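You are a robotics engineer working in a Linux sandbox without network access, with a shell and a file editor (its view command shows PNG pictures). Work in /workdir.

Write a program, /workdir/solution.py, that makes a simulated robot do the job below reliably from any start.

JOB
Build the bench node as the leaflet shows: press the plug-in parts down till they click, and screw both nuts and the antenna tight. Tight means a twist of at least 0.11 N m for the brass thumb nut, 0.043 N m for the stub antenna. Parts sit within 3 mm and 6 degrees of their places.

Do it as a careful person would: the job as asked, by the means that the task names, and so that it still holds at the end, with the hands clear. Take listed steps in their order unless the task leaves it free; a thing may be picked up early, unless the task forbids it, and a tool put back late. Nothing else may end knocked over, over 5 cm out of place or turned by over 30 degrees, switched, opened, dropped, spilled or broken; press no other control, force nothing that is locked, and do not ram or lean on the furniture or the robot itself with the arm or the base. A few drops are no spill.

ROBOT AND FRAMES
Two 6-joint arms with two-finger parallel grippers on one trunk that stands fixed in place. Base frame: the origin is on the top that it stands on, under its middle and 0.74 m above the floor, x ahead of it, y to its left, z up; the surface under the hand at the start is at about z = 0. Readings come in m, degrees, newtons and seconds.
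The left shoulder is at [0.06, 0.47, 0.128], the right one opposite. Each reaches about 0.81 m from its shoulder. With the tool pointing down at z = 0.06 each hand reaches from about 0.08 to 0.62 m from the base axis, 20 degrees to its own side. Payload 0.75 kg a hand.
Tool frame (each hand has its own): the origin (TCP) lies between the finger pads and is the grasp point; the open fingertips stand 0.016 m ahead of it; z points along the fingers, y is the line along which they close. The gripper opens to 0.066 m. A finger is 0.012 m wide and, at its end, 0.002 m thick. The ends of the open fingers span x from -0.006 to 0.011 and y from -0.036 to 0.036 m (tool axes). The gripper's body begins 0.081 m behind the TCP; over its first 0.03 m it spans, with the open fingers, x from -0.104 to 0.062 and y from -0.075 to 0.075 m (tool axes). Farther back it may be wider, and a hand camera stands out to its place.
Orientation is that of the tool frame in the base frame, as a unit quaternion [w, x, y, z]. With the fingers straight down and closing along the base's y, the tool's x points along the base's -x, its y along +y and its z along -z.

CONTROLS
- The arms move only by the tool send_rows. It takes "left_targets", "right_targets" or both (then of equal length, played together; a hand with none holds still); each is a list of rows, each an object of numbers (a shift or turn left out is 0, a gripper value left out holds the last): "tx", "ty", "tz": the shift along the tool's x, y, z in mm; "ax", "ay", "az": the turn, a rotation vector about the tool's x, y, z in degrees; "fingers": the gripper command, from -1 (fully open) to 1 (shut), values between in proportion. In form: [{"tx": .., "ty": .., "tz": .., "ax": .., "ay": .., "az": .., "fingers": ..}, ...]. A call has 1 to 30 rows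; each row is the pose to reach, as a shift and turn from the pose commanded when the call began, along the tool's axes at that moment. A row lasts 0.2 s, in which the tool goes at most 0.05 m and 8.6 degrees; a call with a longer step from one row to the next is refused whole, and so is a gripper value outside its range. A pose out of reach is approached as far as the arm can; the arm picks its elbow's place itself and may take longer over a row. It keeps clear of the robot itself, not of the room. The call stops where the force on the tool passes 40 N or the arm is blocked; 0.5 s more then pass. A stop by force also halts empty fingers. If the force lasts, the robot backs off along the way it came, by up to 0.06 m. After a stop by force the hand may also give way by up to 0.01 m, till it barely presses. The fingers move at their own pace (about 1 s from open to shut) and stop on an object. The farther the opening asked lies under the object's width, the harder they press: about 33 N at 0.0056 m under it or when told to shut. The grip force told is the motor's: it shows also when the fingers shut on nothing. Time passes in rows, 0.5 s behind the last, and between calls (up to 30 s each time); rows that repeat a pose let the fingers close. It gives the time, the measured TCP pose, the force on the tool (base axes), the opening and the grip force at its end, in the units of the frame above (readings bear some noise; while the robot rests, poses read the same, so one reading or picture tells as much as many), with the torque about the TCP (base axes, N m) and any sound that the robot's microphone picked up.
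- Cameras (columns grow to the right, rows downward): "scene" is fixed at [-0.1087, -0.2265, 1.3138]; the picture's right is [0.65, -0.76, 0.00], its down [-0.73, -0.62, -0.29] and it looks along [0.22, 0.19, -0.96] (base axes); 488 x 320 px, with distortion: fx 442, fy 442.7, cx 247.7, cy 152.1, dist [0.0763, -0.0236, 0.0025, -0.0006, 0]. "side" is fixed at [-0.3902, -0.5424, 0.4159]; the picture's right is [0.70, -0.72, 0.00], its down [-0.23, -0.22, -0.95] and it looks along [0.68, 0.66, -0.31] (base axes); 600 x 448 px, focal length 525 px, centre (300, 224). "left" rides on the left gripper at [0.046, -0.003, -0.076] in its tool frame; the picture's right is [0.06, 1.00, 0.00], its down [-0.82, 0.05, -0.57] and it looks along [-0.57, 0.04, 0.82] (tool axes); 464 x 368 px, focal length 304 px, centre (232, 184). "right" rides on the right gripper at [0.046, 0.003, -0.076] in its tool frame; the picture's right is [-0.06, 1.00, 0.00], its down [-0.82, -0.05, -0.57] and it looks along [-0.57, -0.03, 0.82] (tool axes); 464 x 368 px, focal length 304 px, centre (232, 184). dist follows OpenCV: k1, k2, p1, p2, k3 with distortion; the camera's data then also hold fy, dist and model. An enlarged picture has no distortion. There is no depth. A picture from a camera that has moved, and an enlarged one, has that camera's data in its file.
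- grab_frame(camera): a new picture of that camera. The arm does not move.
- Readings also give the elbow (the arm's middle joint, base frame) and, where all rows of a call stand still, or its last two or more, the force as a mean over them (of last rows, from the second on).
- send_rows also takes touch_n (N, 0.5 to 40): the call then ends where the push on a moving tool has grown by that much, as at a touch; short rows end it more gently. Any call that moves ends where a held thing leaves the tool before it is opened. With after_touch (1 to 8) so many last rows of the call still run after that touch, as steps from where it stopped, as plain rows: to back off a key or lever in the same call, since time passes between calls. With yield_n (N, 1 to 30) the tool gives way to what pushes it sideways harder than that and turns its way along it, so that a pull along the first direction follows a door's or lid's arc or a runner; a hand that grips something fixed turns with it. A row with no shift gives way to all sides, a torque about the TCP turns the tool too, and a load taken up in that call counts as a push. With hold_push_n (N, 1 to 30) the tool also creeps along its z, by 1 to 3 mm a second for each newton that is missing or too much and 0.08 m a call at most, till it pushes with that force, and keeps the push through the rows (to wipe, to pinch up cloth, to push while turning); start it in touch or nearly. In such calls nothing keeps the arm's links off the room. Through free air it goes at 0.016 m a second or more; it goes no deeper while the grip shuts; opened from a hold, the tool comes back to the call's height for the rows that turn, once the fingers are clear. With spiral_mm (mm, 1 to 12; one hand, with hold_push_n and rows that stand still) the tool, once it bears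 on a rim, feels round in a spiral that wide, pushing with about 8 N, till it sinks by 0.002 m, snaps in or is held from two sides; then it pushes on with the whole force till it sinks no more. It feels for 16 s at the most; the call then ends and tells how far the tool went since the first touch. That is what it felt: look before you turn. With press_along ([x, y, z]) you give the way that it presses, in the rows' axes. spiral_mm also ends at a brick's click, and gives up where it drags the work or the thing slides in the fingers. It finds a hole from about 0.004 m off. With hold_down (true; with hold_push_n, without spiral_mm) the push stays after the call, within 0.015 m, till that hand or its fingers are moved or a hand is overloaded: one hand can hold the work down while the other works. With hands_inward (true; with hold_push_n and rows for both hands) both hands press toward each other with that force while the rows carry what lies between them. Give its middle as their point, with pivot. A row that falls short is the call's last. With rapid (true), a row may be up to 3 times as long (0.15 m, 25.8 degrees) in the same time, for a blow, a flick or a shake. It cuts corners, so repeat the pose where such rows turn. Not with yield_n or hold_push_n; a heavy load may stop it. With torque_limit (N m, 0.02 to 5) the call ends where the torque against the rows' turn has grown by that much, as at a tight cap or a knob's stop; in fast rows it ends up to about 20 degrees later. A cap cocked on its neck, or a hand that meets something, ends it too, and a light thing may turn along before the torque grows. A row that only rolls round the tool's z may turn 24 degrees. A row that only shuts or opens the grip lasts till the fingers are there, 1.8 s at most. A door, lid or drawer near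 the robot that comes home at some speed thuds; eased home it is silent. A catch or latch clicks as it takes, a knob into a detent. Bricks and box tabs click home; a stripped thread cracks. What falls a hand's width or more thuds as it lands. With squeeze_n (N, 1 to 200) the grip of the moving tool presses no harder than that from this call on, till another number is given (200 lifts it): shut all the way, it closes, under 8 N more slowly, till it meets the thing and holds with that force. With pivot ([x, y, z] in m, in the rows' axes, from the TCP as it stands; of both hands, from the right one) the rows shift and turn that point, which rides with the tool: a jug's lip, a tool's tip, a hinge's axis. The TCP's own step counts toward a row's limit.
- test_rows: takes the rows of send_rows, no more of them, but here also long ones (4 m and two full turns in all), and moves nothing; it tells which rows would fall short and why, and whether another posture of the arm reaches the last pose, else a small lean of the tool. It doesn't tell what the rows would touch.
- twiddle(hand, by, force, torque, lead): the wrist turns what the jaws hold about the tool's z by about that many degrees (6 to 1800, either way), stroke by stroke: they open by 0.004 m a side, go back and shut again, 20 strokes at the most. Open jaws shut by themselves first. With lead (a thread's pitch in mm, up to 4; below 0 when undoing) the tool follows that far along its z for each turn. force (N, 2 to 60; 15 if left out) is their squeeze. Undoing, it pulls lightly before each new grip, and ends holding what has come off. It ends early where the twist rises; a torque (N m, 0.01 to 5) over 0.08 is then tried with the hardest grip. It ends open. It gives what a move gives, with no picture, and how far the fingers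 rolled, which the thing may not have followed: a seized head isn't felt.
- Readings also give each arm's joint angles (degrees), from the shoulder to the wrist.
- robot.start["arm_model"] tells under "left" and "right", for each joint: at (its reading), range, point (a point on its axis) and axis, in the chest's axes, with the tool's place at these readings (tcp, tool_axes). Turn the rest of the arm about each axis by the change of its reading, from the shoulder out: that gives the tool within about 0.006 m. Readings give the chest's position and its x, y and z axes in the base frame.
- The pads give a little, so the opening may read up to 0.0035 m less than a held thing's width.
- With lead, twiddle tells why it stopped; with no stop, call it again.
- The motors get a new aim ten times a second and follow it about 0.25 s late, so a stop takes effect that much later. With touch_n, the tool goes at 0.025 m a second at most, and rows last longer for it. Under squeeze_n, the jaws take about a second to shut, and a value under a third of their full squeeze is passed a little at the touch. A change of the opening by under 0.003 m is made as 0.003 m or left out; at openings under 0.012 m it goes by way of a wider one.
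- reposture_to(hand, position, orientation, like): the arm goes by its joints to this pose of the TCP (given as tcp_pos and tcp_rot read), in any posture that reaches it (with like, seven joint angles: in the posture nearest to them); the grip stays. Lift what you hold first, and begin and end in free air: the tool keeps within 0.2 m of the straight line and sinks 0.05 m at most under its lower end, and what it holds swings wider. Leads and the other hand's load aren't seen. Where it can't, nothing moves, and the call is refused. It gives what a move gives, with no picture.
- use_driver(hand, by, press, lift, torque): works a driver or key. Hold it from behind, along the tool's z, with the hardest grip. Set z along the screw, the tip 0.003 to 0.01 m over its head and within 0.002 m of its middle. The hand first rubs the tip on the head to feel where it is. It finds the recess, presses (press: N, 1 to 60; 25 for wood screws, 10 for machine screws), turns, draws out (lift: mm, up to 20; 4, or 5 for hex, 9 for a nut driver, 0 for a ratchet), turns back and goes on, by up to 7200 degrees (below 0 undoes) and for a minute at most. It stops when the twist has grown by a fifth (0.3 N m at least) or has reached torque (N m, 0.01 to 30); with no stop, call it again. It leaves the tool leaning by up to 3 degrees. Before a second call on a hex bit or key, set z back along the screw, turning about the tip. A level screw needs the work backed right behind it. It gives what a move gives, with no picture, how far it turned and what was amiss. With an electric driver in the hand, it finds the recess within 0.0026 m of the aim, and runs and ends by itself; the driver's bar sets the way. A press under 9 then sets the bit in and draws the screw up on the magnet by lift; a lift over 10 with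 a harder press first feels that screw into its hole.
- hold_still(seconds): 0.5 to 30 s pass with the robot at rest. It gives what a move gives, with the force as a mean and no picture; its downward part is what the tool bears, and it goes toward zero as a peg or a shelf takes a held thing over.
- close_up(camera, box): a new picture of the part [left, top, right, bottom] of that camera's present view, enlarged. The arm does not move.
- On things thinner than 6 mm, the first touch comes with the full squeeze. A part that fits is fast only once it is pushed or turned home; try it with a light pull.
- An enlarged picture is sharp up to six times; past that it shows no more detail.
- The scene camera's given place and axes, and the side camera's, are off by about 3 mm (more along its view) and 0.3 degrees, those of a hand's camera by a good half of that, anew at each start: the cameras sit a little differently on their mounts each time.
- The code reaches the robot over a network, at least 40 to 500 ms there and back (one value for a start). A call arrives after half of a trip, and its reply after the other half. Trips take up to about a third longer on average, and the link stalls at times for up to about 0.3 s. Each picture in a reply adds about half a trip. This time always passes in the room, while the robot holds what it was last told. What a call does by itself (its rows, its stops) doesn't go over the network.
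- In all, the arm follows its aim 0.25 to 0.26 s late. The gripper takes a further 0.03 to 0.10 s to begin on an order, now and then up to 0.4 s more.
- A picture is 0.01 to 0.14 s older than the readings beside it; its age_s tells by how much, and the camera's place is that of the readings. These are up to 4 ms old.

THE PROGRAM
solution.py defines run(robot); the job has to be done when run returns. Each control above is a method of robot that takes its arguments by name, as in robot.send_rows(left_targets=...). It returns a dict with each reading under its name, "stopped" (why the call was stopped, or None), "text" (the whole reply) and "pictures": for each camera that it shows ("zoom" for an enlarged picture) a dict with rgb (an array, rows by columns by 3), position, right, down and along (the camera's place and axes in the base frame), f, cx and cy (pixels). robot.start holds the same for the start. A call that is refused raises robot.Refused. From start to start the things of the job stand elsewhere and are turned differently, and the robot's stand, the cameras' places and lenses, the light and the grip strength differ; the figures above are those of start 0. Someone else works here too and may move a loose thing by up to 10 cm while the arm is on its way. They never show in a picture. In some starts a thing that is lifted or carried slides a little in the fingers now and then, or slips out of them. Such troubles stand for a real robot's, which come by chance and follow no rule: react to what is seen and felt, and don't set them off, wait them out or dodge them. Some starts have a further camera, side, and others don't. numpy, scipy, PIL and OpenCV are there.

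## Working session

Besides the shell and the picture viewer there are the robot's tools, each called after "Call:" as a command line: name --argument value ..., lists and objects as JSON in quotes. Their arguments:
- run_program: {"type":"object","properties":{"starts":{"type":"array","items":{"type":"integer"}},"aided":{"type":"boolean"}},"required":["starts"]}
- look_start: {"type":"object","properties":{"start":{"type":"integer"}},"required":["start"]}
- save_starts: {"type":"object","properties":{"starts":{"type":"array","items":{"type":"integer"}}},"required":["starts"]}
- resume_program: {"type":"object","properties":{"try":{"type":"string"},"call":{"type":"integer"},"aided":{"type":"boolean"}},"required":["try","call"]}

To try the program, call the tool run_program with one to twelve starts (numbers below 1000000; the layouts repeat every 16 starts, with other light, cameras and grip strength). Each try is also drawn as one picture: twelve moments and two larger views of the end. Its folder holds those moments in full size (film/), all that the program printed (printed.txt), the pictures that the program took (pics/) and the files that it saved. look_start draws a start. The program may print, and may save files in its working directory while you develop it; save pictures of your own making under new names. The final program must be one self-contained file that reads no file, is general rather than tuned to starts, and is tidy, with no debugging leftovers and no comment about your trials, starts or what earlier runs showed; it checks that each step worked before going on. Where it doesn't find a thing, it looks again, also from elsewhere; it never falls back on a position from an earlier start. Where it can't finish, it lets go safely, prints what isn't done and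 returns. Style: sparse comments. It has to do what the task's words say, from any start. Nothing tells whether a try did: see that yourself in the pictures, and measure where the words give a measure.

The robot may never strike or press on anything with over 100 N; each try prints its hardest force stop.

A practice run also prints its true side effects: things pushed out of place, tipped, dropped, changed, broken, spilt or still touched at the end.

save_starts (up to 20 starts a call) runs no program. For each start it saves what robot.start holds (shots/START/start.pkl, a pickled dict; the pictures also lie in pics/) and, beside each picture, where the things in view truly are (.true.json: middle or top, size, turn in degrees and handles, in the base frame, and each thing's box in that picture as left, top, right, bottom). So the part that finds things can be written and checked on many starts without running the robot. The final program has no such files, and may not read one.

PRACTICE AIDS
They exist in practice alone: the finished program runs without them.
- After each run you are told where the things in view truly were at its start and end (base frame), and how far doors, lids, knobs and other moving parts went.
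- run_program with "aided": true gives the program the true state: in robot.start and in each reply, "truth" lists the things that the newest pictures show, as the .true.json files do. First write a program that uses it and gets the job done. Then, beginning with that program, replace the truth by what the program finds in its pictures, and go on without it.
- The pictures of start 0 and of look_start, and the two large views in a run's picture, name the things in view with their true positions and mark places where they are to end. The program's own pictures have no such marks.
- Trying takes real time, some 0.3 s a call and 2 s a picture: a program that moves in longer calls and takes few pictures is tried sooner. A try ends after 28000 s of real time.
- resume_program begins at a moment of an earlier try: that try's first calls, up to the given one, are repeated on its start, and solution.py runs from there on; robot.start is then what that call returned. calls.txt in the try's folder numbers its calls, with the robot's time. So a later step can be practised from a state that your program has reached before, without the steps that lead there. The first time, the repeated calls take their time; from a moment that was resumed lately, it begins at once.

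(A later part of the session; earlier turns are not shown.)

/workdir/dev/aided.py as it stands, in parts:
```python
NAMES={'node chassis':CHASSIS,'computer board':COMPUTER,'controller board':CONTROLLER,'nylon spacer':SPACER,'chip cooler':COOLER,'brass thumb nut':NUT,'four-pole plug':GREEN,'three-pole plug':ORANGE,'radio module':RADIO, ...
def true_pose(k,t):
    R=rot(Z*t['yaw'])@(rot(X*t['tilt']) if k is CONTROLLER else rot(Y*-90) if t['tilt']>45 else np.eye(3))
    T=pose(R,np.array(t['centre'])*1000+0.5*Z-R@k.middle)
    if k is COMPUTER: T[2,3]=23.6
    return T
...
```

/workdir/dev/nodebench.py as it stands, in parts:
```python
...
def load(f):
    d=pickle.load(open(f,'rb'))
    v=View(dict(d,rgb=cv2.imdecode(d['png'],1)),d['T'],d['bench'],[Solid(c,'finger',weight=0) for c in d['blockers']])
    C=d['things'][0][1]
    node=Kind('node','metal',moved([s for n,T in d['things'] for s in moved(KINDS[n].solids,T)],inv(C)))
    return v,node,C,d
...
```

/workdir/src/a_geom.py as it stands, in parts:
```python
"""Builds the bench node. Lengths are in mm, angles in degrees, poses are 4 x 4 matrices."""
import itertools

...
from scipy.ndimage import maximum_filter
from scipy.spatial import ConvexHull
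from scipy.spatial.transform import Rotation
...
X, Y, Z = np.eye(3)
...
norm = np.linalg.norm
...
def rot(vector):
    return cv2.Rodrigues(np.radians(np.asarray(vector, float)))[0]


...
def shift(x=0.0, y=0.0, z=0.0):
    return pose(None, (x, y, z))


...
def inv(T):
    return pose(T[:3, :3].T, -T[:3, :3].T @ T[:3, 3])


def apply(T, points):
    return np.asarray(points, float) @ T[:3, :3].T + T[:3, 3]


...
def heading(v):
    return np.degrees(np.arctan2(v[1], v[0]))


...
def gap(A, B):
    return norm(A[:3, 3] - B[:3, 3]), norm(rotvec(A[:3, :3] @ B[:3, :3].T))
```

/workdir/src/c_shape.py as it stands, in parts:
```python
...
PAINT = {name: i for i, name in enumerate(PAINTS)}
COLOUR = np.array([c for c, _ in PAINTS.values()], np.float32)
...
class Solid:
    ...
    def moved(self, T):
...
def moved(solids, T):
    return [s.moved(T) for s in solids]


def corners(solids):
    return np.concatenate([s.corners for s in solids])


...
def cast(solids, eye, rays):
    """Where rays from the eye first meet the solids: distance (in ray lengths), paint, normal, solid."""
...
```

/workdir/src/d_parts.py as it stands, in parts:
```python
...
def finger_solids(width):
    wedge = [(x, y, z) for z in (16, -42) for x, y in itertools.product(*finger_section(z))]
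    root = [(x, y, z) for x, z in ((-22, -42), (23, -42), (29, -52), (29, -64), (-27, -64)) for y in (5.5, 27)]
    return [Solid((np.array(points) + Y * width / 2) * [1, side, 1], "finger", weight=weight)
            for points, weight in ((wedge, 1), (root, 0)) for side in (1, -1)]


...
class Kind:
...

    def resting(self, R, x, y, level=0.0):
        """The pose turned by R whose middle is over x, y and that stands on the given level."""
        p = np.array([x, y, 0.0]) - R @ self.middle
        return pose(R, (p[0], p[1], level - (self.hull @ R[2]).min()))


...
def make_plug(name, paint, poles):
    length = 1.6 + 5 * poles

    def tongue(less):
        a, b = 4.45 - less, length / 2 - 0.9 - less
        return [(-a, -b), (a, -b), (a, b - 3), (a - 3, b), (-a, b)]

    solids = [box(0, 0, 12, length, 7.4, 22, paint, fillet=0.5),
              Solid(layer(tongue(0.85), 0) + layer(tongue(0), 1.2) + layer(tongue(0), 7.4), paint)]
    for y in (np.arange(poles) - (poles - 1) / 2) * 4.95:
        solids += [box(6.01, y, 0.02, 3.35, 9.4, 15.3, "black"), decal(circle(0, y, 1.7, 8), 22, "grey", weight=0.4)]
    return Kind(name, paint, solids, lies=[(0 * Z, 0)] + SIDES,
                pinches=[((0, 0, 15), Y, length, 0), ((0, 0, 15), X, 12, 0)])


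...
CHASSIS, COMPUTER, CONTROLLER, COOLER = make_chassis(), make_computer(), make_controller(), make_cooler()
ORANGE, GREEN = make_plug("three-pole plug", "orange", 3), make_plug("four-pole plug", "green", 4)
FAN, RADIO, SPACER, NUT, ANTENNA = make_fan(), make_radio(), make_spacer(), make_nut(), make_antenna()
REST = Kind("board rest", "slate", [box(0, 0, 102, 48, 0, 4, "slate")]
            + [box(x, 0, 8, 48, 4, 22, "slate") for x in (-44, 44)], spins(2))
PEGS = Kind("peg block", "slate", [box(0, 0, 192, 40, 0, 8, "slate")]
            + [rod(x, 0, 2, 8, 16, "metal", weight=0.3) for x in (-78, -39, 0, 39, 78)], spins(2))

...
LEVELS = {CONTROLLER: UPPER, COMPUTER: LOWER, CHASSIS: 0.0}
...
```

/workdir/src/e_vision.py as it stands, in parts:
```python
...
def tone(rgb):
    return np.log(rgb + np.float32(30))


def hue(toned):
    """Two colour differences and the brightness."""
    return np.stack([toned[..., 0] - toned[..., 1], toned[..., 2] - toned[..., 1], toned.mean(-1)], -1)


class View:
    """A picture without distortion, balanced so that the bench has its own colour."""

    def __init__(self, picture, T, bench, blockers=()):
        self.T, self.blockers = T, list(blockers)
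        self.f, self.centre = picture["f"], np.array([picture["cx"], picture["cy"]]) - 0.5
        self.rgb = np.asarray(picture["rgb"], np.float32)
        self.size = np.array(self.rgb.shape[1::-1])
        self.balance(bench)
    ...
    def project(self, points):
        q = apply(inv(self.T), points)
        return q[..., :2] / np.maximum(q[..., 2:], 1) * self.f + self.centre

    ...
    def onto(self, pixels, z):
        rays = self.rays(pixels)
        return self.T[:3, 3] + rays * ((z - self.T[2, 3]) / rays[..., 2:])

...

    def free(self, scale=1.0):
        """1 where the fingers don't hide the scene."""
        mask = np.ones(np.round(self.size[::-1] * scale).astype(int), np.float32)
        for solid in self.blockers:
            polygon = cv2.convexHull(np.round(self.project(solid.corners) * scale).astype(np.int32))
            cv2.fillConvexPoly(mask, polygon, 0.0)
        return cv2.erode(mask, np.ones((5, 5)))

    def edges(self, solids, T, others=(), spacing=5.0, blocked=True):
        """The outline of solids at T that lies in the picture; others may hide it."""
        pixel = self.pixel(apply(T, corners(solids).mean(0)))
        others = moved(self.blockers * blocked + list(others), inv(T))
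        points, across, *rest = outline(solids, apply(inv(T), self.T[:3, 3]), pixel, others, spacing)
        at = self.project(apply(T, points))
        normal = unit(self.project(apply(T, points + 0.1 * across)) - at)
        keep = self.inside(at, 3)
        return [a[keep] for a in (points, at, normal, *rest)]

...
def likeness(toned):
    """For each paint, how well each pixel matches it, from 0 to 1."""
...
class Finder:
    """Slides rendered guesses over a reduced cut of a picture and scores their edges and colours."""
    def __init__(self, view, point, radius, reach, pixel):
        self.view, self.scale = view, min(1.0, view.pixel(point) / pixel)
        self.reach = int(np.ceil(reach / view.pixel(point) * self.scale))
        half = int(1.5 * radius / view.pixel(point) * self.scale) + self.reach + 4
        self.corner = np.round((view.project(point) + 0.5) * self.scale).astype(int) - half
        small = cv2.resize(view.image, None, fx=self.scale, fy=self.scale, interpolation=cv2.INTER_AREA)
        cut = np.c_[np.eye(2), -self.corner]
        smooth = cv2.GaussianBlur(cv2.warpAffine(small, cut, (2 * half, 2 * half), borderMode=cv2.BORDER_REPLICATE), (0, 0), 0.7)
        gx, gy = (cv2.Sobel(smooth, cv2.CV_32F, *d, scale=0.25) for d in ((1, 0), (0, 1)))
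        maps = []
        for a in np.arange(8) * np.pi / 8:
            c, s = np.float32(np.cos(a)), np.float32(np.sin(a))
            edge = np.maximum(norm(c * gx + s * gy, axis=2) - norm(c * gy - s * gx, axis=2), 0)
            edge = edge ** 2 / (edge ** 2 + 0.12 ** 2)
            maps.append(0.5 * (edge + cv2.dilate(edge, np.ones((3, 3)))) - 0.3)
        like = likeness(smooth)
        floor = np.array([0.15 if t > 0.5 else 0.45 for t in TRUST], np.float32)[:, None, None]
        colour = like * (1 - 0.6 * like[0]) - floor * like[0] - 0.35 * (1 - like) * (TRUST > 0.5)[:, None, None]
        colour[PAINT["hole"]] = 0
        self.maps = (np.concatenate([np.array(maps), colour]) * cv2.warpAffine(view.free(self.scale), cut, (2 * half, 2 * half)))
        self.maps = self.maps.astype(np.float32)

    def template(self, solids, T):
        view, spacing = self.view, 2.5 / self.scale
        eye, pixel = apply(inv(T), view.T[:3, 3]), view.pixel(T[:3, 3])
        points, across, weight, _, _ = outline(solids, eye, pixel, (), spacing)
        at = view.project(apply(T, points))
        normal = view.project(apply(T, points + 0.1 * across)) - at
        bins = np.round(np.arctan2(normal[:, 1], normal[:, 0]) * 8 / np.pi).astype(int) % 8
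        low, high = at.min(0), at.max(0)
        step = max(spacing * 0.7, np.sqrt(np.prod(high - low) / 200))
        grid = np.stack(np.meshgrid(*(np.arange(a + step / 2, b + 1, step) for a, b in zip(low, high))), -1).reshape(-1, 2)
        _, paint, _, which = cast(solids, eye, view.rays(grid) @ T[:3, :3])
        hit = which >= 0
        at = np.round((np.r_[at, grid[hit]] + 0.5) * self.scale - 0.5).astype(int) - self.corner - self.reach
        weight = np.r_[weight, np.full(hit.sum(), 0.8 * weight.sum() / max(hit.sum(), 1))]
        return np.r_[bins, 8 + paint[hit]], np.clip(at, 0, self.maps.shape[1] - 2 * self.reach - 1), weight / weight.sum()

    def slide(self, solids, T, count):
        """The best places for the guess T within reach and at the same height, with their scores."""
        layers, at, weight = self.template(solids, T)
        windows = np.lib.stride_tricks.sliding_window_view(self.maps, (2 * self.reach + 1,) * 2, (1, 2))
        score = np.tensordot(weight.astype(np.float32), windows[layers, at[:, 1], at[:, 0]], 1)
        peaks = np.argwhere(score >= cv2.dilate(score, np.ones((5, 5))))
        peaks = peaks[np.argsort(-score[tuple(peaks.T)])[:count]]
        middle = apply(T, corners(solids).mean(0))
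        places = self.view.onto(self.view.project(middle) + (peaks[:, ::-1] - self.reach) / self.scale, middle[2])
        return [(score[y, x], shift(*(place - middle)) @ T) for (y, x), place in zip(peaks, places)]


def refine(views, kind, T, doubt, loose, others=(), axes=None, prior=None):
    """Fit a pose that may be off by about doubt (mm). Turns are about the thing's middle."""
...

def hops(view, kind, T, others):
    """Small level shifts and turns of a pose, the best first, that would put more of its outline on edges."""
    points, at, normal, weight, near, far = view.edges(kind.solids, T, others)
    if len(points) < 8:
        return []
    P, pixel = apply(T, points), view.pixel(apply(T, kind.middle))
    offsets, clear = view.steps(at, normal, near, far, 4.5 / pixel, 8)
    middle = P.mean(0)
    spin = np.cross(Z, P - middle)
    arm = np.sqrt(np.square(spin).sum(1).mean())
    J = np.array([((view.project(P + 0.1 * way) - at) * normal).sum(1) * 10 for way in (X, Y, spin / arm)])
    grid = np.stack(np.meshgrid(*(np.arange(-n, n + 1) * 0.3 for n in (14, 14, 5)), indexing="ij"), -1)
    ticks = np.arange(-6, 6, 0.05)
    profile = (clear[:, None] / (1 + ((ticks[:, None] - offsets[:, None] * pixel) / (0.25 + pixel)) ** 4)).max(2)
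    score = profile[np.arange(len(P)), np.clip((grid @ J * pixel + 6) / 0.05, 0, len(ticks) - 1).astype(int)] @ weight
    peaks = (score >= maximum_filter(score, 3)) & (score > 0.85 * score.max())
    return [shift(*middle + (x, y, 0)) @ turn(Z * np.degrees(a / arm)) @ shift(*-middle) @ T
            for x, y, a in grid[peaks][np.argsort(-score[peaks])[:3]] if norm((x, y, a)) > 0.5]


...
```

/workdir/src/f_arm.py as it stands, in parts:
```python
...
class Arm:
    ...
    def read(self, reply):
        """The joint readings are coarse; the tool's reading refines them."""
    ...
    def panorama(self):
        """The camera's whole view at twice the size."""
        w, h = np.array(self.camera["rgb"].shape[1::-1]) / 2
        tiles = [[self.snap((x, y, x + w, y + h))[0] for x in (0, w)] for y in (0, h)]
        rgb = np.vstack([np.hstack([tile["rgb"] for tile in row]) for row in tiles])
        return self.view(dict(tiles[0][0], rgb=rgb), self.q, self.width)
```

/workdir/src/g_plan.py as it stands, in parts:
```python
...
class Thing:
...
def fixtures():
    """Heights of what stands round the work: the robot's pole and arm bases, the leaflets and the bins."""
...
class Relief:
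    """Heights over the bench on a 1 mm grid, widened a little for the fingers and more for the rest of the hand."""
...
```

View /tmp/m.png

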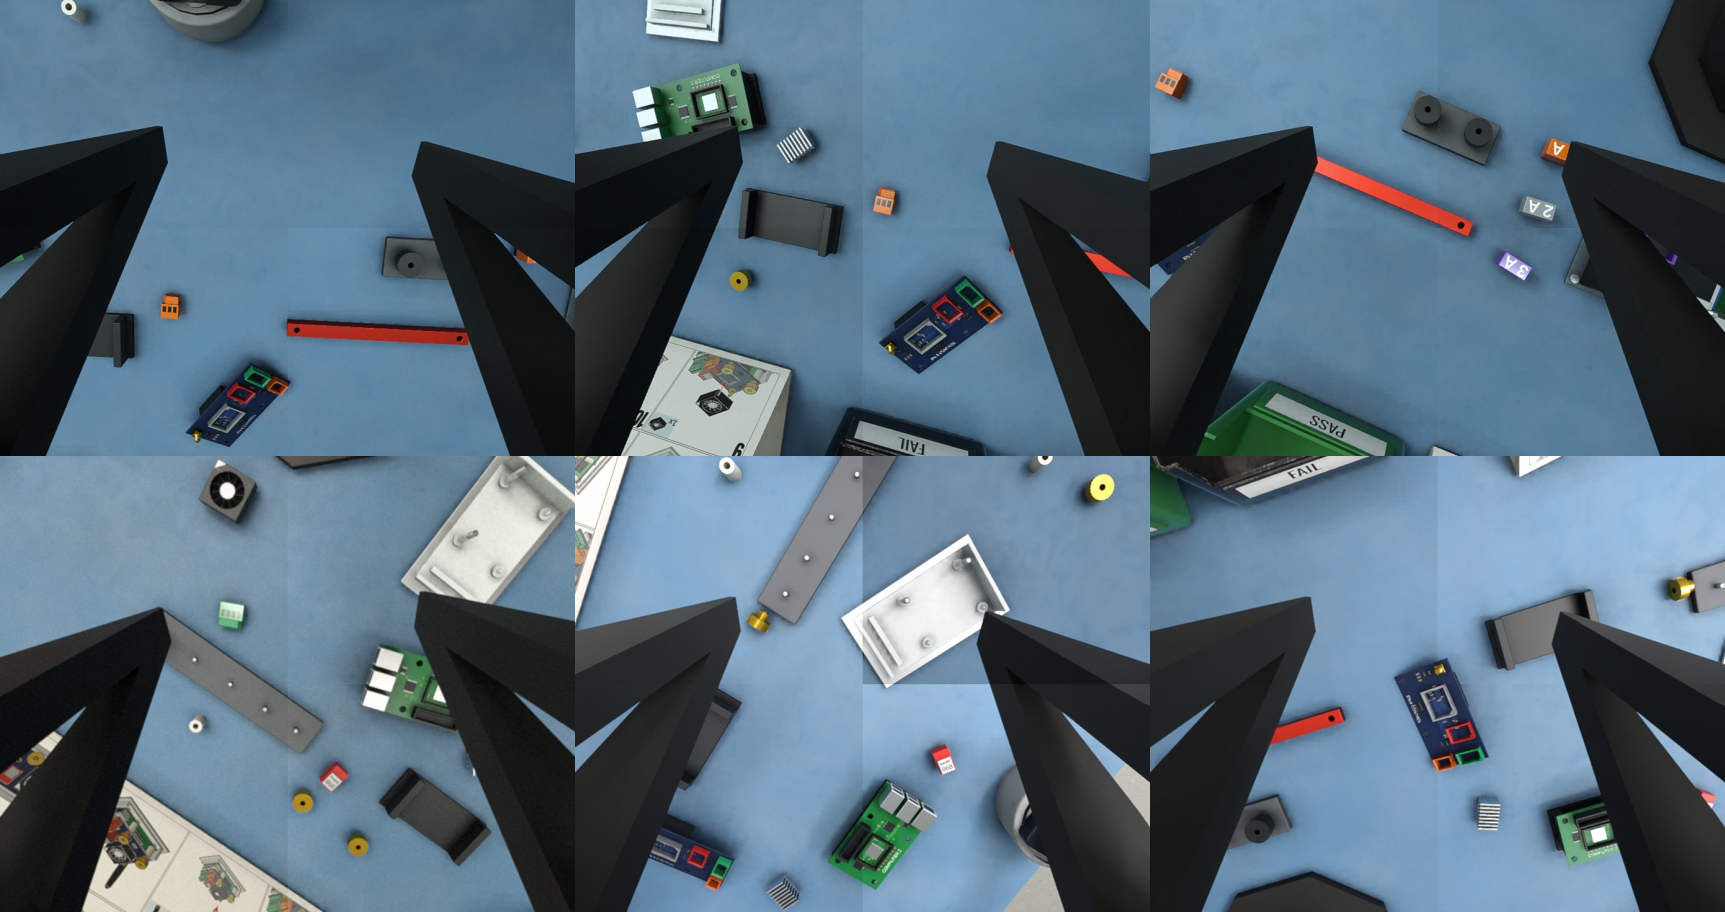

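```bash
cd /workdir && python3 - <<'E'
p='src/e_vision.py'; s=open(p).read()
s=s.replace('''    def edges(self, solids, T, others=(), spacing=5.0, blocked=True):''','''    def cover(self, solids, scale):
        """1 where any of the solids lies in the picture."""
        mask = np.zeros(np.round(self.size[::-1] * scale).astype(int), np.float32)
        for solid in solids:
            if apply(inv(self.T), solid.corners)[:, 2].min() > 1:
                cv2.fillConvexPoly(mask, cv2.convexHull(np.round(self.project(solid.corners) * scale).astype(np.int32)), 1.0)
        return mask

    def free(self, scale=1.0):
        """1 where the fingers don't hide the scene."""
        return cv2.erode(1 - self.cover(self.blockers, scale), np.ones((5, 5)))

    @functools.cached_property
    def paints(self):
        """The likeness to each paint, at half the size."""
        return likeness(cv2.GaussianBlur(cv2.resize(self.image, None, fx=0.5, fy=0.5, interpolation=cv2.INTER_AREA), (0, 0), 0.7))

    def edges(self, solids, T, others=(), spacing=5.0):''')
a=s.index('    def free(self, scale=1.0):'); b=s.index('    def cover(')
s=s[:a]+s[b:]
s=s.replace("moved(self.blockers * blocked + list(others), inv(T))","moved(self.blockers + list(others), inv(T))")
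s=s.replace('''def hops(view''','''def identify(view, kind, guesses, reach, loose, others=()):
    """The best fit among coarse guesses of how a thing lies; its score joins colours and edges."""
    pixel, point = max(kind.radius / 17, view.pixel(apply(guesses[0], kind.middle))), apply(guesses[0], kind.middle)
    coarse, fine = (Finder(view, point, kind.radius, reach + extra, size) for extra, size in ((0, pixel), (4, pixel * 0.6)))
    scored = sorted((coarse.slide(kind.solids, T, 1)[0] for T in guesses), key=lambda place: -place[0])
    fits = [refine([view], kind, T, 2.2 * pixel, loose, others) for score, T in scored[:8] if score > scored[0][0] - 0.12]
    for found in fits:
        found.score = fine.rate(kind.solids, found.T) + found.support
    return max(fits, key=lambda f: f.score)


def hops(view''')
s=s.replace('''        at = np.round((np.r_[at, grid[hit]] + 0.5) * self.scale - 0.5).astype(int) - self.corner - self.reach
        weight = np.r_[weight, np.full(hit.sum(), 0.8 * weight.sum() / max(hit.sum(), 1))]
        return np.r_[bins, 8 + paint[hit]], np.clip(at, 0, self.maps.shape[1] - 2 * self.reach - 1), weight / weight.sum()
''','''        at = np.round((np.r_[at, grid[hit]] + 0.5) * self.scale - 0.5).astype(int) - self.corner
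        weight = np.r_[weight, np.full(hit.sum(), 0.8 * weight.sum() / max(hit.sum(), 1))]
        return np.r_[bins, 8 + paint[hit]], at, weight / weight.sum()

    def rate(self, solids, T):
        layers, at, weight = self.template(solids, T)
        at = np.clip(at, 0, self.maps.shape[1] - 1)
        return weight @ self.maps[layers, at[:, 1], at[:, 0]]
''')
s=s.replace('''        layers, at, weight = self.template(solids, T)
        windows =''','''        layers, at, weight = self.template(solids, T)
        at = np.clip(at - self.reach, 0, self.maps.shape[1] - 2 * self.reach - 1)
        windows =''')
s=s.rstrip('\n')+'''


def stitch(tiles):
    """Join 2 x 2 tiles, each with an exposure of its own."""
    def joined(a, b):
        bright = (a[:, -1].mean(1) > 50) & (b[:, 0].mean(1) > 50)
        gain = np.median((a[bright, -1] + 1) / (b[bright, 0] + 1), axis=0) if bright.sum() > 10 else 1
        return np.hstack([a, b * gain]).swapaxes(0, 1)

    return joined(*(joined(*(np.float32(tile) for tile in row)) for row in tiles))


'''
open(p,'w').write(s)
p='src/a_geom.py'; s=open(p).read(); s=s.replace("import itertools","import functools\nimport itertools"); open(p,'w').write(s)
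p='src/f_arm.py'; s=open(p).read()
s=s.replace('''        rgb = np.vstack([np.hstack([tile["rgb"] for tile in row]) for row in tiles])
''','''        rgb = stitch([[tile["rgb"] for tile in row] for row in tiles])
''')
open(p,'w').write(s)
p='src/d_parts.py'; s=open(p).read()
s=s.replace('''    def resting(self''','''    @functools.cached_property
    def attitudes(self):
        """Each lie at each heading, without those that look alike."""
        found = []
        for (R, _), yaw in itertools.product(self.lies, range(0, 360, 12)):
            twins = rot(Z * yaw) @ R @ self.symmetry[:, :3, :3]
            if not found or np.tensordot(twins, np.array(found), ((1, 2), (1, 2))).max() < 2.965:
                found.append(twins[0])
        return found

    def resting(self''')
open(p,'w').write(s)
E
cat > src/h_zfind.py <<'E'
# ---------------------------------------------------------------- finding things

FIXTURES = fixtures()
ON_BENCH = (6, 6, 1.5, 0.7, 0.7, 8)
ASKEW = (20, 20, 12, 12, 12, 15)


def spots(views, kind, known, count):
    """The places with most of a kind's paint that known things don't explain, each with the view that shows it best."""
    alike = [s for thing in known for s in thing.solids() if thing.kind is kind or norm(COLOUR[s.paint] - COLOUR[kind.paint]) < 60]
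    found = []
    for view in views:
        pixels = np.stack(np.meshgrid(*(np.arange(0.5, n - 1, 2) for n in view.size)), -1)
        places = view.onto(pixels, 10.0)
        share = (view.paints[kind.paint] * (1 - view.paints[0]) * view.free(0.5) * (Relief.at(FIXTURES, places) < 15)
                 * (1 - cv2.dilate(view.cover(alike, 0.5), np.ones((5, 5)))))
        size = kind.radius / view.pixel(view.onto(view.centre, 10.0)) / 2
        blurred = [cv2.GaussianBlur(share, (0, 0), size * k, borderType=cv2.BORDER_CONSTANT) for k in (0.45, 1.1)]
        merit = blurred[0] - 0.8 * blurred[1]
        peaks = (merit >= maximum_filter(merit, int(size) + 2)) & (merit > 0.03)
        found += [(value, view, place) for value, place in zip(merit[peaks], places[peaks])]
    best = []
    for _, view, place in sorted(found, key=lambda spot: -spot[0]):
        near = [other is view for other, at in best if norm(place - at) < kind.radius + 5]
        if len(near) < 2 and not any(near):
            best.append((view, place))
    return best[:count]


def recognise(view, kind, place, reach, known, loose=None):
    """The best fit of a kind that shows near a place, on the bench or on a known thing."""
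    eye, solids = view.T[:3, 3], [s for thing in known for s in thing.solids()]
    way = place - eye
    depth = cast(solids, eye, way[None])[0][0]
    levels = {0.0, 22.0} if kind is COMPUTER else {0.0} if kind.radius > 40 or depth > 9 else {0.0, eye[2] + way[2] * depth}
    guesses = []
    for level, R in itertools.product(levels, kind.attitudes):
        T = kind.resting(R, 0, 0, level)
        middle = apply(T, kind.middle)
        guesses.append(shift(*eye + way * (middle[2] - eye[2]) / way[2] - middle) @ T)
    return identify(view, kind, guesses, reach, loose or (ASKEW if kind in LEVELS else ON_BENCH))


def sightings(views, kind, known, count=8):
    """Where a kind may be, the likeliest first."""
    fits = [recognise(view, kind, place, 0.7 * kind.radius + 3, known) for view, place in spots(views, kind, known, count)]
    return sorted(fits, key=lambda f: -f.score)


E
cat > dev/reco.py <<'E'
import sys,time
exec(open('/workdir/dev/load.py').read())
exec(open('/workdir/dev/aided.py').read().split('def from_truth')[0])
def load_views(d,tag='cal'):
    vs=[]
    for f in sorted(glob.glob(f'{d}/view_{tag}*.pkl')):
        p=pickle.load(open(f,'rb')); r=p['rgb']; h,w=r.shape[0]//2,r.shape[1]//2
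        rgb=stitch([[r[:h,:w],r[:h,w:]],[r[h:,:w],r[h:,w:]]])
        vs.append(View(dict(p,rgb=rgb),p['T'],p['bench'],moved(finger_solids(p['width']),p['tool'])))
    return vs
def truths(d,kind):
    return [true_pose(kind,dict(centre=c,yaw=y,tilt=t)) for n,c,y,t in pickle.load(open(d+'/truth.pkl','rb')) if NAMES.get(n) is kind]
def err(kind,T,ts):
    if not ts: return -1,-1
    t=min(ts,key=lambda t:norm(apply(t,kind.middle)-apply(T,kind.middle)))
    return norm(apply(t,kind.middle)-apply(T,kind.middle)),min(gap(T@S,t)[1] for S in kind.symmetry)
ORDER=[COMPUTER,CHASSIS,CONTROLLER,PEGS,REST,FAN,ANTENNA,COOLER,RADIO,GREEN,ORANGE,NUT,NUT,SPACER,SPACER]
if __name__=='__main__':
  for d in sys.argv[1:]:
    vs=load_views(d); known=[]; out=[]; t0=time.time()
    for kind in ORDER:
        fs=sightings(vs,kind,known); ts=truths(d,kind)
        es=[err(kind,f.T,ts) for f in fs]
        good=[f.score for f,e in zip(fs,es) if e[0]<15]; bad=[f.score for f,e in zip(fs,es) if e[0]>=15]
        if not fs: out.append(f'{kind.name[:5]} NONE'); continue
        flag='' if es[0][0]<9 and es[0][1]<15 else f'!!{es[0][0]:.0f},{es[0][1]:.0f}'
        out.append(f"{kind.name[:5]} {max(good,default=0):.2f}/{max(bad,default=0):.2f}{flag}")
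        known.append(Thing(kind,fs[0].T))
        if kind is COMPUTER: known.append(Thing(REST,REST.resting(rot(Z*heading(fs[0].T[:3,0])),*apply(fs[0].T,(-5,0,0))[:2])))
    print(d[5:],f'{time.time()-t0:.0f}s',' '.join(out),flush=True)
E
export OMP_NUM_THREADS=1 OPENBLAS_NUM_THREADS=1; (python3 dev/reco.py runs/019_start0 runs/021_start12 & python3 dev/reco.py runs/019_start7 runs/021_start14; wait)
```

```text
019_start7 28s compu 1.11/0.00 chass 1.34/0.85 contr 1.22/0.41 peg b 1.17/0.78!!11,1 board 0.88/0.69 fan 0.00/0.81!!413,105 anten 0.00/1.05!!307,9 coole 0.00/0.96!!77,96 radio 0.00/0.92!!353,20 four- 1.39/0.00 three 1.44/0.70 nut 1.57/0.87 nut 1.50/0.87 space 1.46/1.24 space 0.00/1.41!!84,90
019_start0 29s compu 1.07/0.16 chass 1.27/1.18 contr 1.24/0.52 peg b 1.29/0.67 board 1.34/0.71 fan 0.00/1.11!!186,91 anten 0.00/1.12!!291,91 coole 0.00/0.82!!730,180 radio 1.41/0.93 four- 1.35/1.13 three 1.48/0.66 nut 1.62/0.00 nut 1.51/0.00 space 0.00/1.19!!386,90 space 0.00/1.00!!376,90
021_start12 28s compu 1.12/0.15 chass 1.46/0.69 contr 1.25/0.55 peg b 1.14/0.91 board 1.13/0.72 fan 0.00/0.90!!352,90 anten 0.00/1.27!!290,92 coole 0.00/0.93!!385,180 radio 1.46/0.75 four- 1.25/0.00 three 1.37/1.00!!1,180 nut 1.44/0.71 nut 1.37/0.71 space 1.43/1.19 space 0.00/1.19!!507,90
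021_start14 31s compu 1.18/0.45 chass 1.44/0.62 contr 1.28/0.52 peg b 0.00/0.69!!192,0 board 0.00/0.64!!515,89 fan 0.00/0.92!!378,104 anten 0.00/1.14!!346,91 coole 0.00/0.99!!325,94 radio 1.49/0.75 four- 1.33/0.84 three 1.39/0.71 nut 1.54/0.00 nut 1.40/0.00!!3,92 space 0.00/1.18!!198,90 space 0.00/1.05!!124,90
```

```bash
cd /workdir && cat > /tmp/a.py <<'E'
import sys; sys.argv=['x']; exec(open('/workdir/dev/reco.py').read())
ims=[]
for d,idx in (('runs/019_start0',(0,1,3)),('runs/021_start14',(0,1,4))):
    vs=load_views(d)
    for i in idx:
        v=vs[i]; im=cv2.resize(np.clip(np.exp(v.image)-30,0,255)[...,::-1],None,fx=.5,fy=.5,interpolation=cv2.INTER_AREA).astype(np.uint8)
        P=v.paints; m=np.dstack([P[0],P[PAINT['metal']],P[PAINT['black']]])
        ims.append(np.vstack([im,(m*255).astype(np.uint8)]))
cv2.imwrite('/tmp/m.png',cv2.resize(np.vstack([np.hstack(ims[:3]),np.hstack(ims[3:])]),None,fx=1,fy=1))
E
python3 /tmp/a.py
```

```text
(no output)
```

View /tmp/m.png

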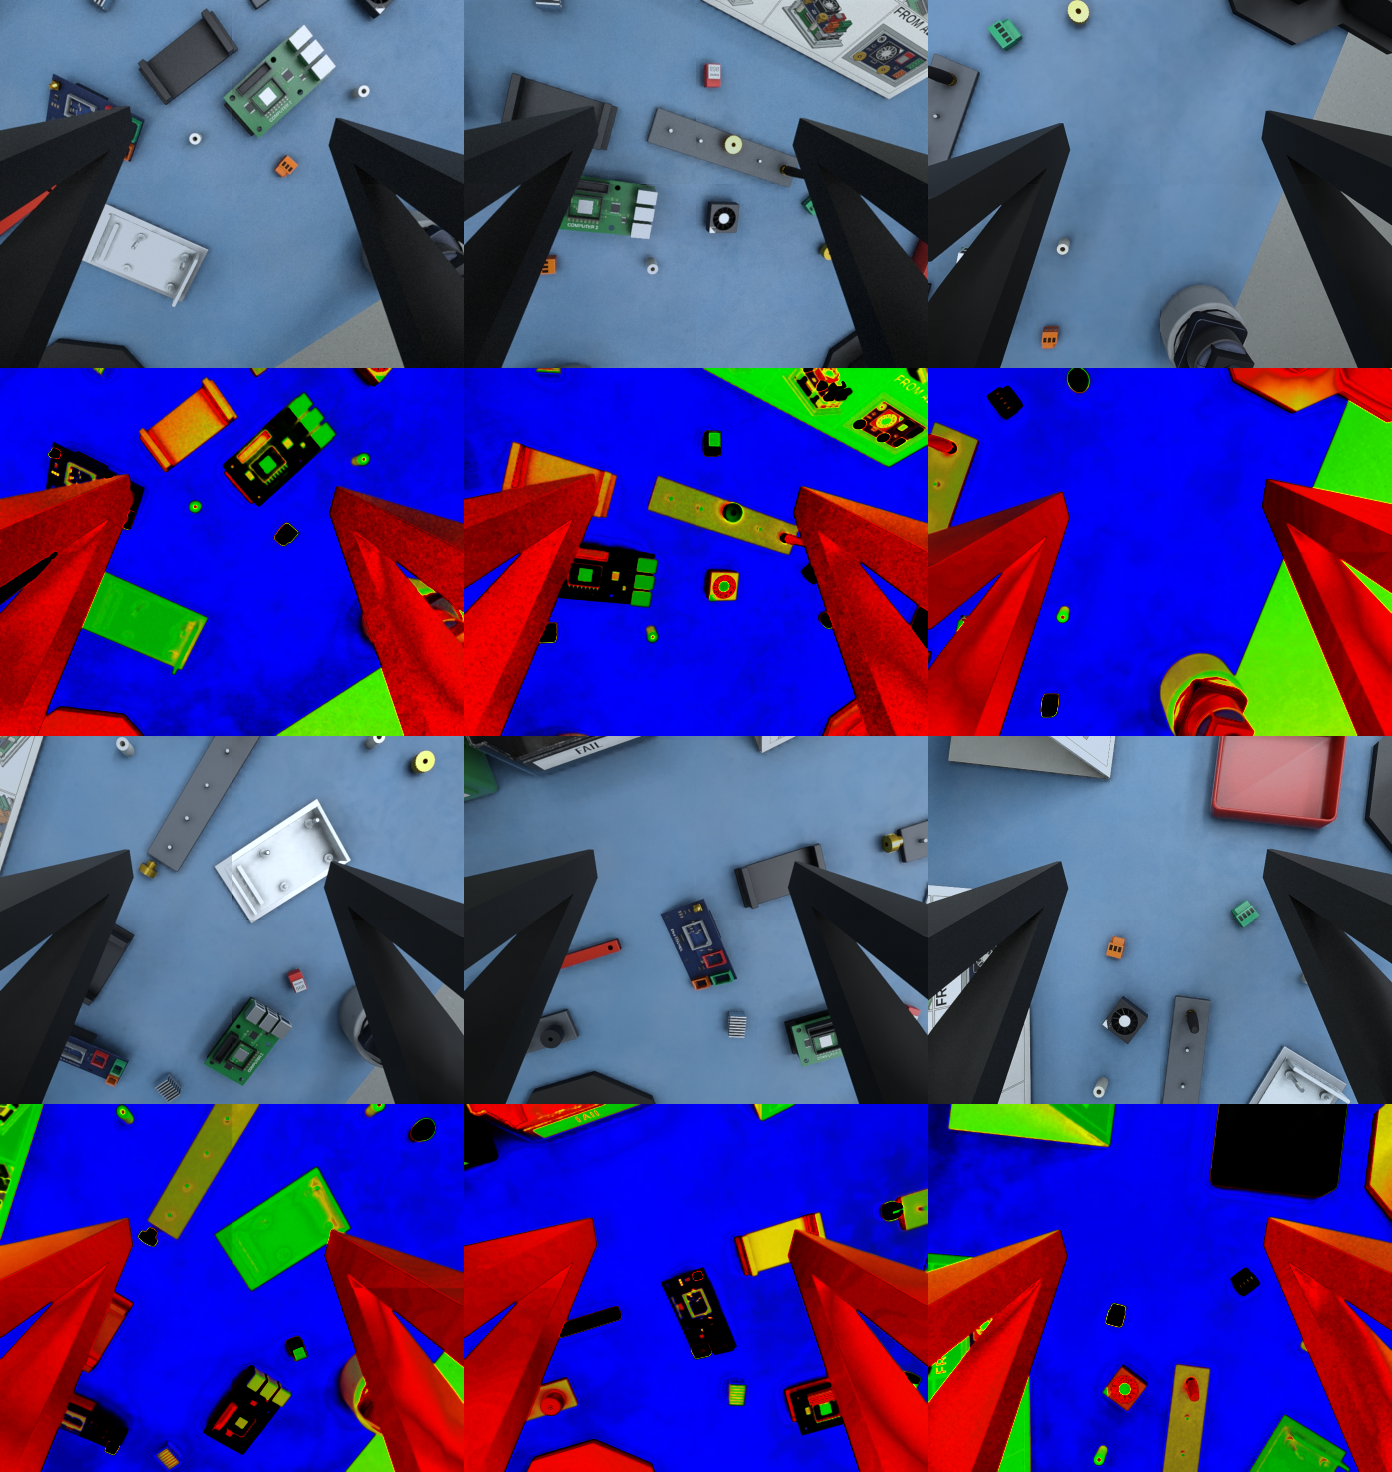

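```bash
cd /workdir && python3 - <<'E'
p='src/e_vision.py'; s=open(p).read()
a=s.index('    def cover('); b=s.index('    def free(')
s=s[:a]+'''    def cover(self, solids, scale, counts=lambda solid: 1):
        """1 where one of the solids that count lies uppermost in the picture."""
        mask = np.zeros(np.round(self.size[::-1] * scale).astype(int), np.float32)
        for solid in sorted(solids, key=lambda s: s.corners[:, 2].max()):
            if apply(inv(self.T), solid.corners)[:, 2].min() > 1:
                polygon = cv2.convexHull(np.round(self.project(solid.corners) * scale).astype(np.int32))
                cv2.fillConvexPoly(mask, polygon, float(counts(solid)))
        return mask

'''+s[b:]
s=s.replace("return cv2.erode(1 - self.cover(self.blockers, scale), np.ones((5, 5)))","return 1 - grown(self.cover(self.blockers, scale), 2)")
s=s.replace('''class View:''','''def grown(mask, by):
    return cv2.dilate(mask, np.ones((2 * by + 1,) * 2))


class View:''')
open(p,'w').write(s)
E
cat > src/h_zfind.py <<'E'
# ---------------------------------------------------------------- finding things

FIXTURES = fixtures()
ON_BENCH = (6, 6, 1.5, 0.7, 0.7, 8)
ASKEW = (20, 20, 12, 12, 12, 15)
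CHROMA = hue(tone(COLOUR))[:, :2]


def solids_of(things):
    return [solid for thing in things for solid in thing.solids()]


def strange(view, solids):
    """What is neither bench nor finger nor one of the solids, at half the size."""
    known = np.maximum(view.cover(solids, 0.5), view.cover(view.blockers, 0.5))
    return np.clip(1 - 2 * view.paints[0], 0, 1) * (1 - grown(known, int(4 / view.pixel(view.onto(view.centre, 10.0)) / 2) + 1))


def spots(views, kind, known, count):
    """Places where a kind's paint stands alone and no known thing explains it, each with a view that shows it well."""
    solids, found = solids_of(known), []
    for view in views:
        places = view.onto(np.stack(np.meshgrid(*(np.arange(0.5, n - 1, 2) for n in view.size)), -1), 10.0)
        alike = view.cover(solids, 0.5, lambda solid: norm(CHROMA[solid.paint] - CHROMA[kind.paint]) < 0.35)
        tinted = view.paints[norm(CHROMA - CHROMA[kind.paint], axis=1) < 0.15].max(0)
        share = tinted * (1 - view.paints[0]) * (1 - grown(np.maximum(alike, 1 - view.free(0.5)), 2))
        size = kind.radius / view.pixel(view.onto(view.centre, 10.0)) / 2
        inner, outer = (cv2.GaussianBlur(m, (0, 0), size * k, borderType=cv2.BORDER_REPLICATE)
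                        for m, k in ((share, 0.45), (strange(view, solids), 1.2)))
        merit = inner - 1.3 * outer
        peaks = (merit >= maximum_filter(merit, int(size) + 2)) & (merit > 0.04) & (Relief.at(FIXTURES, places) < 25)
        found += [(value, view, place) for value, place in zip(merit[peaks], places[peaks])]
    best = []
    for _, view, place in sorted(found, key=lambda spot: -spot[0]):
        near = [other is view for other, at in best if norm(place - at) < kind.radius + 5]
        if len(near) < 2 and not any(near):
            best.append((view, place))
    return best[:count]


def peg_spots(views, kind, known):
    """Where a round part would be on each free peg, with the view that has it farthest from the fingers and the rim."""
    places = [apply(block.T, (x, 0, 8 + kind.middle[2])) for block in known if block.kind is PEGS and kind.round for x in PEG_XS]
    places = [at for at in places if all(norm((at - thing.middle)[:2]) > 10 for thing in known if thing.kind.round)]
    rooms = [cv2.distanceTransform(np.pad(view.free(0.5), 1).astype(np.uint8), cv2.DIST_L2, 3) for view in views]

    def room(n, at):
        u, v = np.clip(views[n].project(at) / 2 + 1, 0, np.array(rooms[n].shape[::-1]) - 1).astype(int)
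        return rooms[n][v, u]

    choices = [(max(range(len(views)), key=lambda n: room(n, at)), at) for at in places]
    return [(views[n], at) for n, at in choices if room(n, at) > 3]


def recognise(view, kind, place, reach, known):
    """The best fit of a kind that shows near a place, on the bench or on a known thing."""
    eye, solids = view.T[:3, 3], solids_of(known)
    under = [s.corners[:, 2].max() for s in solids if np.ptp(s.corners[:, :2], axis=0).max() > 9 and kind.radius < 40
             and np.isfinite(cast([s], place + 200 * Z, -Z[None])[0][0])]
    guesses = []
    for level, R in itertools.product({0.0, 22.0} if kind is COMPUTER else {max(under, default=0.0)}, kind.attitudes):
        T = kind.resting(R, 0, 0, level)
        middle = apply(T, kind.middle)
        guesses.append(shift(*eye + (place - eye) * (middle[2] - eye[2]) / (place[2] - eye[2]) - middle) @ T)
    found = identify(view, kind, guesses, reach, ASKEW if kind in LEVELS else ON_BENCH)
    own = view.cover(moved(kind.solids, found.T), 0.5)
    step = int(2 / view.pixel(place)) + 1
    ring = grown(own, 2 * step) > grown(own, step)
    found.score -= strange(view, solids)[ring].mean() if ring.any() else 1
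    return found


def sightings(views, kind, known, count=10):
    """Where a kind may be, the likeliest first."""
    fits = [recognise(view, kind, place, 0.7 * kind.radius + 3, known) for view, place in spots(views, kind, known, count)]
    fits += [recognise(view, kind, place, 6, known) for view, place in peg_spots(views, kind, known)]
    return sorted(fits, key=lambda f: -f.score)


E
python3 - <<'E'
p='/workdir/src/d_parts.py'; s=open(p).read()
s=s.replace('PEGS = Kind','PEG_XS = (-78, -39, 0, 39, 78)\nPEGS = Kind').replace("for x in (-78, -39, 0, 39, 78)], spins","for x in PEG_XS], spins")
open(p,'w').write(s)
p='/workdir/dev/reco.py'; s=open(p).read()
s=s.replace("ORDER=[COMPUTER,CHASSIS,CONTROLLER,PEGS,REST,FAN,ANTENNA,COOLER,RADIO,GREEN,ORANGE,NUT,NUT,SPACER,SPACER]","ORDER=[COMPUTER,CONTROLLER,CHASSIS,PEGS,REST,RADIO,GREEN,ORANGE,NUT,NUT,FAN,COOLER,ANTENNA,SPACER,SPACER]")
open(p,'w').write(s)
E
export OMP_NUM_THREADS=1 OPENBLAS_NUM_THREADS=1; (python3 dev/reco.py runs/019_start0 runs/021_start12 runs/021_start11 & python3 dev/reco.py runs/019_start7 runs/021_start14 runs/021_start3; wait)
```

```text
019_start7 30s compu NONE contr 1.10/0.00 chass 1.34/0.87 peg b 1.23/0.75 board 0.86/1.01!!232,32 radio 0.00/0.78!!241,172 four- 1.39/0.98 three 1.44/0.94 nut 1.57/0.94 nut 1.50/0.94 fan 1.45/0.86 coole 1.39/0.85!!7,90 anten 1.23/0.76 space 1.46/0.86 space 1.16/0.86
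019_start0 31s compu NONE contr 1.23/0.37 chass 1.25/0.71 peg b 1.25/0.85 board 1.34/0.68 radio 1.41/1.05 four- 1.35/1.09 three 1.48/1.11 nut 1.62/0.88 nut 1.50/0.88 fan 1.52/0.79 coole 1.15/1.20!!121,180 anten 1.54/0.91 space 1.67/1.07 space 1.52/1.18
021_start12 28s compu NONE contr NONE chass 1.19/0.78 peg b 1.29/0.80 board 1.23/0.57 radio 1.46/0.52 four- 1.25/0.00 three 1.37/0.96!!1,180 nut 1.55/0.87 nut 1.37/0.87 fan 1.35/0.74 coole 1.29/1.18!!6,120 anten 1.02/0.81 space 1.44/1.10 space 1.36/1.10
021_start14 34s compu NONE contr 1.27/0.44 chass 1.44/0.53 peg b 0.99/0.86 board 1.23/0.87 radio 1.49/1.07 four- 1.33/0.00 three 1.39/1.11 nut 1.54/0.83 nut 1.40/0.83!!3,92 fan 1.46/0.74 coole 1.41/1.13 anten 1.11/1.09 space 1.50/1.15 space 1.48/1.15
021_start11 29s compu NONE contr 1.33/0.00 chass 1.49/0.52 peg b 1.24/0.93 board 1.42/0.71 radio 1.36/1.00 four- 1.45/0.00 three 1.39/1.13 nut 1.57/0.82 nut 1.45/0.82!!2,84 fan 1.56/0.78 coole 1.18/1.06 anten 1.30/0.93 space 1.49/1.28 space 1.46/1.28
021_start3 30s compu NONE contr 1.27/0.38 chass 1.26/0.78 peg b 1.15/0.83 board 1.38/0.82 radio 1.44/1.11 four- 1.32/0.00 three 0.00/0.93!!848,180 nut 1.43/0.83 nut 0.00/0.83!!564,90 fan 1.42/0.70 coole 1.37/0.92!!6,90 anten 1.21/0.88 space 1.45/1.19 space 1.33/1.19
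```

```bash
cd /workdir && python3 - <<'E'
p='src/h_zfind.py'; s=open(p).read()
a=s.index("        inner, outer = "); b=s.index("        found += [(value")
s=s[:a]+'''        outer, inner = (cv2.boxFilter(strange(view, solids), -1, (int(size * k),) * 2, normalize=False) for k in (3.4, 2.0))
        crowded = (outer - inner) / (7.5 * size ** 2)
        merit = cv2.GaussianBlur(share, (0, 0), 0.45 * size, borderType=cv2.BORDER_CONSTANT) / (1 + (crowded / 0.2) ** 2)
        peaks = (merit >= maximum_filter(merit, int(size) + 2)) & (merit > 0.04) & (Relief.at(FIXTURES, places) < 25)
'''+s[b:]
open(p,'w').write(s)
p='src/d_parts.py'; s=open(p).read()
s=s.replace('9.4, 15.3, "black")','9.4, 15.3, "hole")')
open(p,'w').write(s)
p='src/e_vision.py'; s=open(p).read()
s=s.replace('''        like = likeness(smooth)
''','''        busy = norm(np.c_[gx, gy], axis=2) ** 2
        maps.append(0.1 - busy / (busy + 0.17 ** 2))
        like = likeness(smooth)
''')
s=s.replace('''        hit = which >= 0
        at = np.round((np.r_[at, grid[hit]] + 0.5) * self.scale - 0.5).astype(int) - self.corner
        weight = np.r_[weight, np.full(hit.sum(), 0.8 * weight.sum() / max(hit.sum(), 1))]
        return np.r_[bins, 8 + paint[hit]], at, weight / weight.sum()
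''','''        grid, paint = grid[which >= 0], paint[which >= 0]
        plain = grid[cKDTree(at).query(grid)[0] > 1.1 * spacing]
        at = np.round((np.r_[at, plain, grid] + 0.5) * self.scale - 0.5).astype(int) - self.corner
        weight = np.r_[0.55 * weight / weight.sum(), np.full(len(plain) + len(grid), 0.45 / max(len(grid), 1))]
        return np.r_[bins, np.full(len(plain), 8), 9 + paint], at, weight
''')
open(p,'w').write(s)
p='src/a_geom.py'; s=open(p).read(); s=s.replace("import ConvexHull","import ConvexHull, cKDTree"); open(p,'w').write(s)
E
export OMP_NUM_THREADS=1 OPENBLAS_NUM_THREADS=1; (python3 dev/reco.py runs/019_start{0,1,4,5,9} runs/021_start{12,11,2} & python3 dev/reco.py runs/019_start7 runs/021_start{14,3,6,8,10,13,15}; wait) | sed 's/0\././g'
```

```text
019_start0 38s compu 1.03/.12!!10,1 contr 1.21/.46 chass 1.22/1.19 peg b 1.02/.83 board 1.31/.69 radio 1.38/.58 four- 1.36/1.01 three 1.49/1.03 nut 1.63/.74 nut 1.50/.74 fan 1.48/.69 coole 1.15/1.21!!16,90 anten .95/.74 space 1.51/1.00 space 1.46/1.00
019_start7 40s compu 1.10/.00 contr .96/.37 chass 1.35/.72 peg b 1.12/.69 board .79/.48 radio 1.42/.77 four- 1.41/1.04 three 1.44/.88 nut 1.58/.88 nut 1.51/.88 fan 1.41/.92 coole 1.41/.70 anten 1.16/.80 space 1.45/1.19 space 1.24/1.19
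019_start1 37s compu 1.17/.00 contr 1.29/.60 chass 1.48/.63 peg b 1.31/.92 board 1.39/.68 radio 1.34/.62 four- 1.36/.70 three 1.50/.89 nut 1.66/.85 nut 1.60/.85 fan 1.46/.61 coole 1.33/.67 anten 1.39/.79 space 1.62/1.28 space 1.33/1.28
021_start14 40s compu 1.15/.67 contr 1.24/.49 chass 1.43/.97 peg b .98/.72 board 1.35/.52 radio 1.44/.62 four- 1.36/.63 three 1.40/1.11 nut 1.54/.73 nut 1.31/.73!!3,88 fan 1.42/.71 coole 1.41/.97 anten 1.04/1.09!!454,10 space 1.49/.86 space 1.45/.86
019_start4 40s compu 1.22/.00 contr 1.26/.50 chass 1.57/.68 peg b 1.13/.64 board 1.34/.64 radio 1.43/.93 four- 1.44/.89 three 1.43/.80 nut 1.56/.59 nut 1.51/.59 fan 1.46/.67 coole 1.35/.75 anten .94/.63 space 1.62/.96 space 1.58/.96
021_start3 38s compu 1.20/.00 contr 1.24/.47 chass 1.38/.65 peg b 1.14/.68 board 1.38/.56 radio 1.39/.73 four- 1.34/.00 three 1.24/.84 nut 1.45/.70 nut 1.04/.70!!5,180 fan 1.38/.78 coole 1.46/.89 anten 1.08/.90 space 1.42/1.27 space 1.31/1.27
019_start5 41s compu 1.04/.60 contr 1.26/.49 chass 1.38/.59 peg b 1.29/.91 board 1.38/.57 radio 1.24/.75 four- 1.31/.91 three 1.44/1.06 nut 1.42/1.00 nut 1.34/1.00 fan 1.40/.71 coole 1.28/.92 anten 1.33/.74 space 1.30/1.10 space 1.22/1.10
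021_start6 41s compu 1.19/.84 contr 1.27/.51 chass 1.35/.57 peg b 1.24/.92 board 1.38/.73 radio 1.34/.63 four- 1.27/.69 three 1.36/1.14 nut 1.51/.92 nut 1.44/.92 fan 1.39/.54 coole 1.05/.70!!5,90 anten 1.43/.69 space 1.21/.97 space 1.18/.97
021_start8 38s compu 1.20/.17 contr 1.15/.53 chass 1.48/.70 peg b 1.29/.00 board 1.40/.72 radio 1.29/.60 four- 1.35/.32 three 1.36/.95 nut 1.47/.83 nut 1.46/.83 fan 1.47/.66 coole 1.38/.81 anten 1.04/.73 space 1.43/.68 space 1.40/.91
019_start9 42s compu 1.22/-.04!!10,2 contr 1.21/.52 chass 1.53/.94 peg b 1.26/.86 board 1.31/.63!!9,1 radio 1.41/.51!!10,0 four- 1.40/.78!!11,0 three 1.48/.88!!11,1 nut 1.66/.73!!10,3 nut 1.55/.73!!13,5 fan 1.38/.74!!14,0 coole 1.24/1.09 anten .00/1.37!!16,10 space 1.44/1.13!!11,4 space 1.35/1.13!!15,2
021_start10 39s compu 1.26/-.02 contr 1.20/.54 chass 1.52/.60 peg b 1.28/.73 board 1.41/.57 radio 1.47/.58 four- 1.44/.99 three 1.47/1.02 nut 1.52/.87 nut 1.41/.87 fan 1.41/.68 coole 1.40/.77 anten 1.36/.99 space 1.44/.88 space 1.38/.90!!10,6
021_start12 41s compu 1.13/.00 contr 1.24/.55 chass 1.46/.56 peg b 1.28/.84 board 1.32/.49 radio 1.42/.53 four- 1.28/.69 three 1.43/.91 nut 1.42/.76 nut 1.36/.76 fan 1.31/.71 coole 1.18/1.09!!2,90 anten .89/.98!!207,92 space 1.41/1.02 space 1.32/1.02
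021_start11 37s compu 1.28/.06 contr 1.33/.58 chass 1.50/.62 peg b 1.24/.95 board 1.40/.68 radio 1.42/.92 four- 1.46/.83 three 1.40/.84 nut 1.57/.77 nut 1.34/.77!!2,90 fan 1.52/.76 coole 1.29/.97!!2,90 anten 1.26/.84 space 1.46/1.26 space 1.43/1.26
021_start13 39s compu 1.32/1.16!!14,1 contr 1.28/1.10!!14,1 chass 1.43/.85 peg b 1.25/.73!!14,1 board 1.49/1.17!!14,1 radio 1.42/.80!!12,1 four- 1.45/.88!!13,0 three 1.49/.84!!11,0 nut 1.54/1.51!!11,0 nut 1.53/1.51!!14,3 fan 1.49/.62 coole 1.13/1.47!!16,1 anten 1.28/.81!!12,8 space 1.50/1.33!!12,4 space 1.42/1.33!!13,3
021_start15 37s compu 1.29/.00 contr 1.31/.54 chass 1.54/.96 peg b 1.34/1.03 board 1.33/.61 radio 1.43/.58 four- 1.26/1.00 three 1.35/.59 nut 1.68/.84 nut 1.57/.84 fan 1.49/.76 coole 1.56/.69!!5,180 anten 1.46/.90 space 1.55/.82 space 1.54/.82
021_start2 40s compu 1.26/.62 contr 1.24/.61 chass 1.40/.83 peg b .99/.73 board 1.20/.69 radio 1.39/.74 four- 1.21/.93 three 1.32/.83 nut 1.49/.68 nut 1.48/.68 fan 1.34/.52 coole 1.27/.88!!4,90 anten 1.43/.74 space 1.49/1.17 space 1.38/1.17
```

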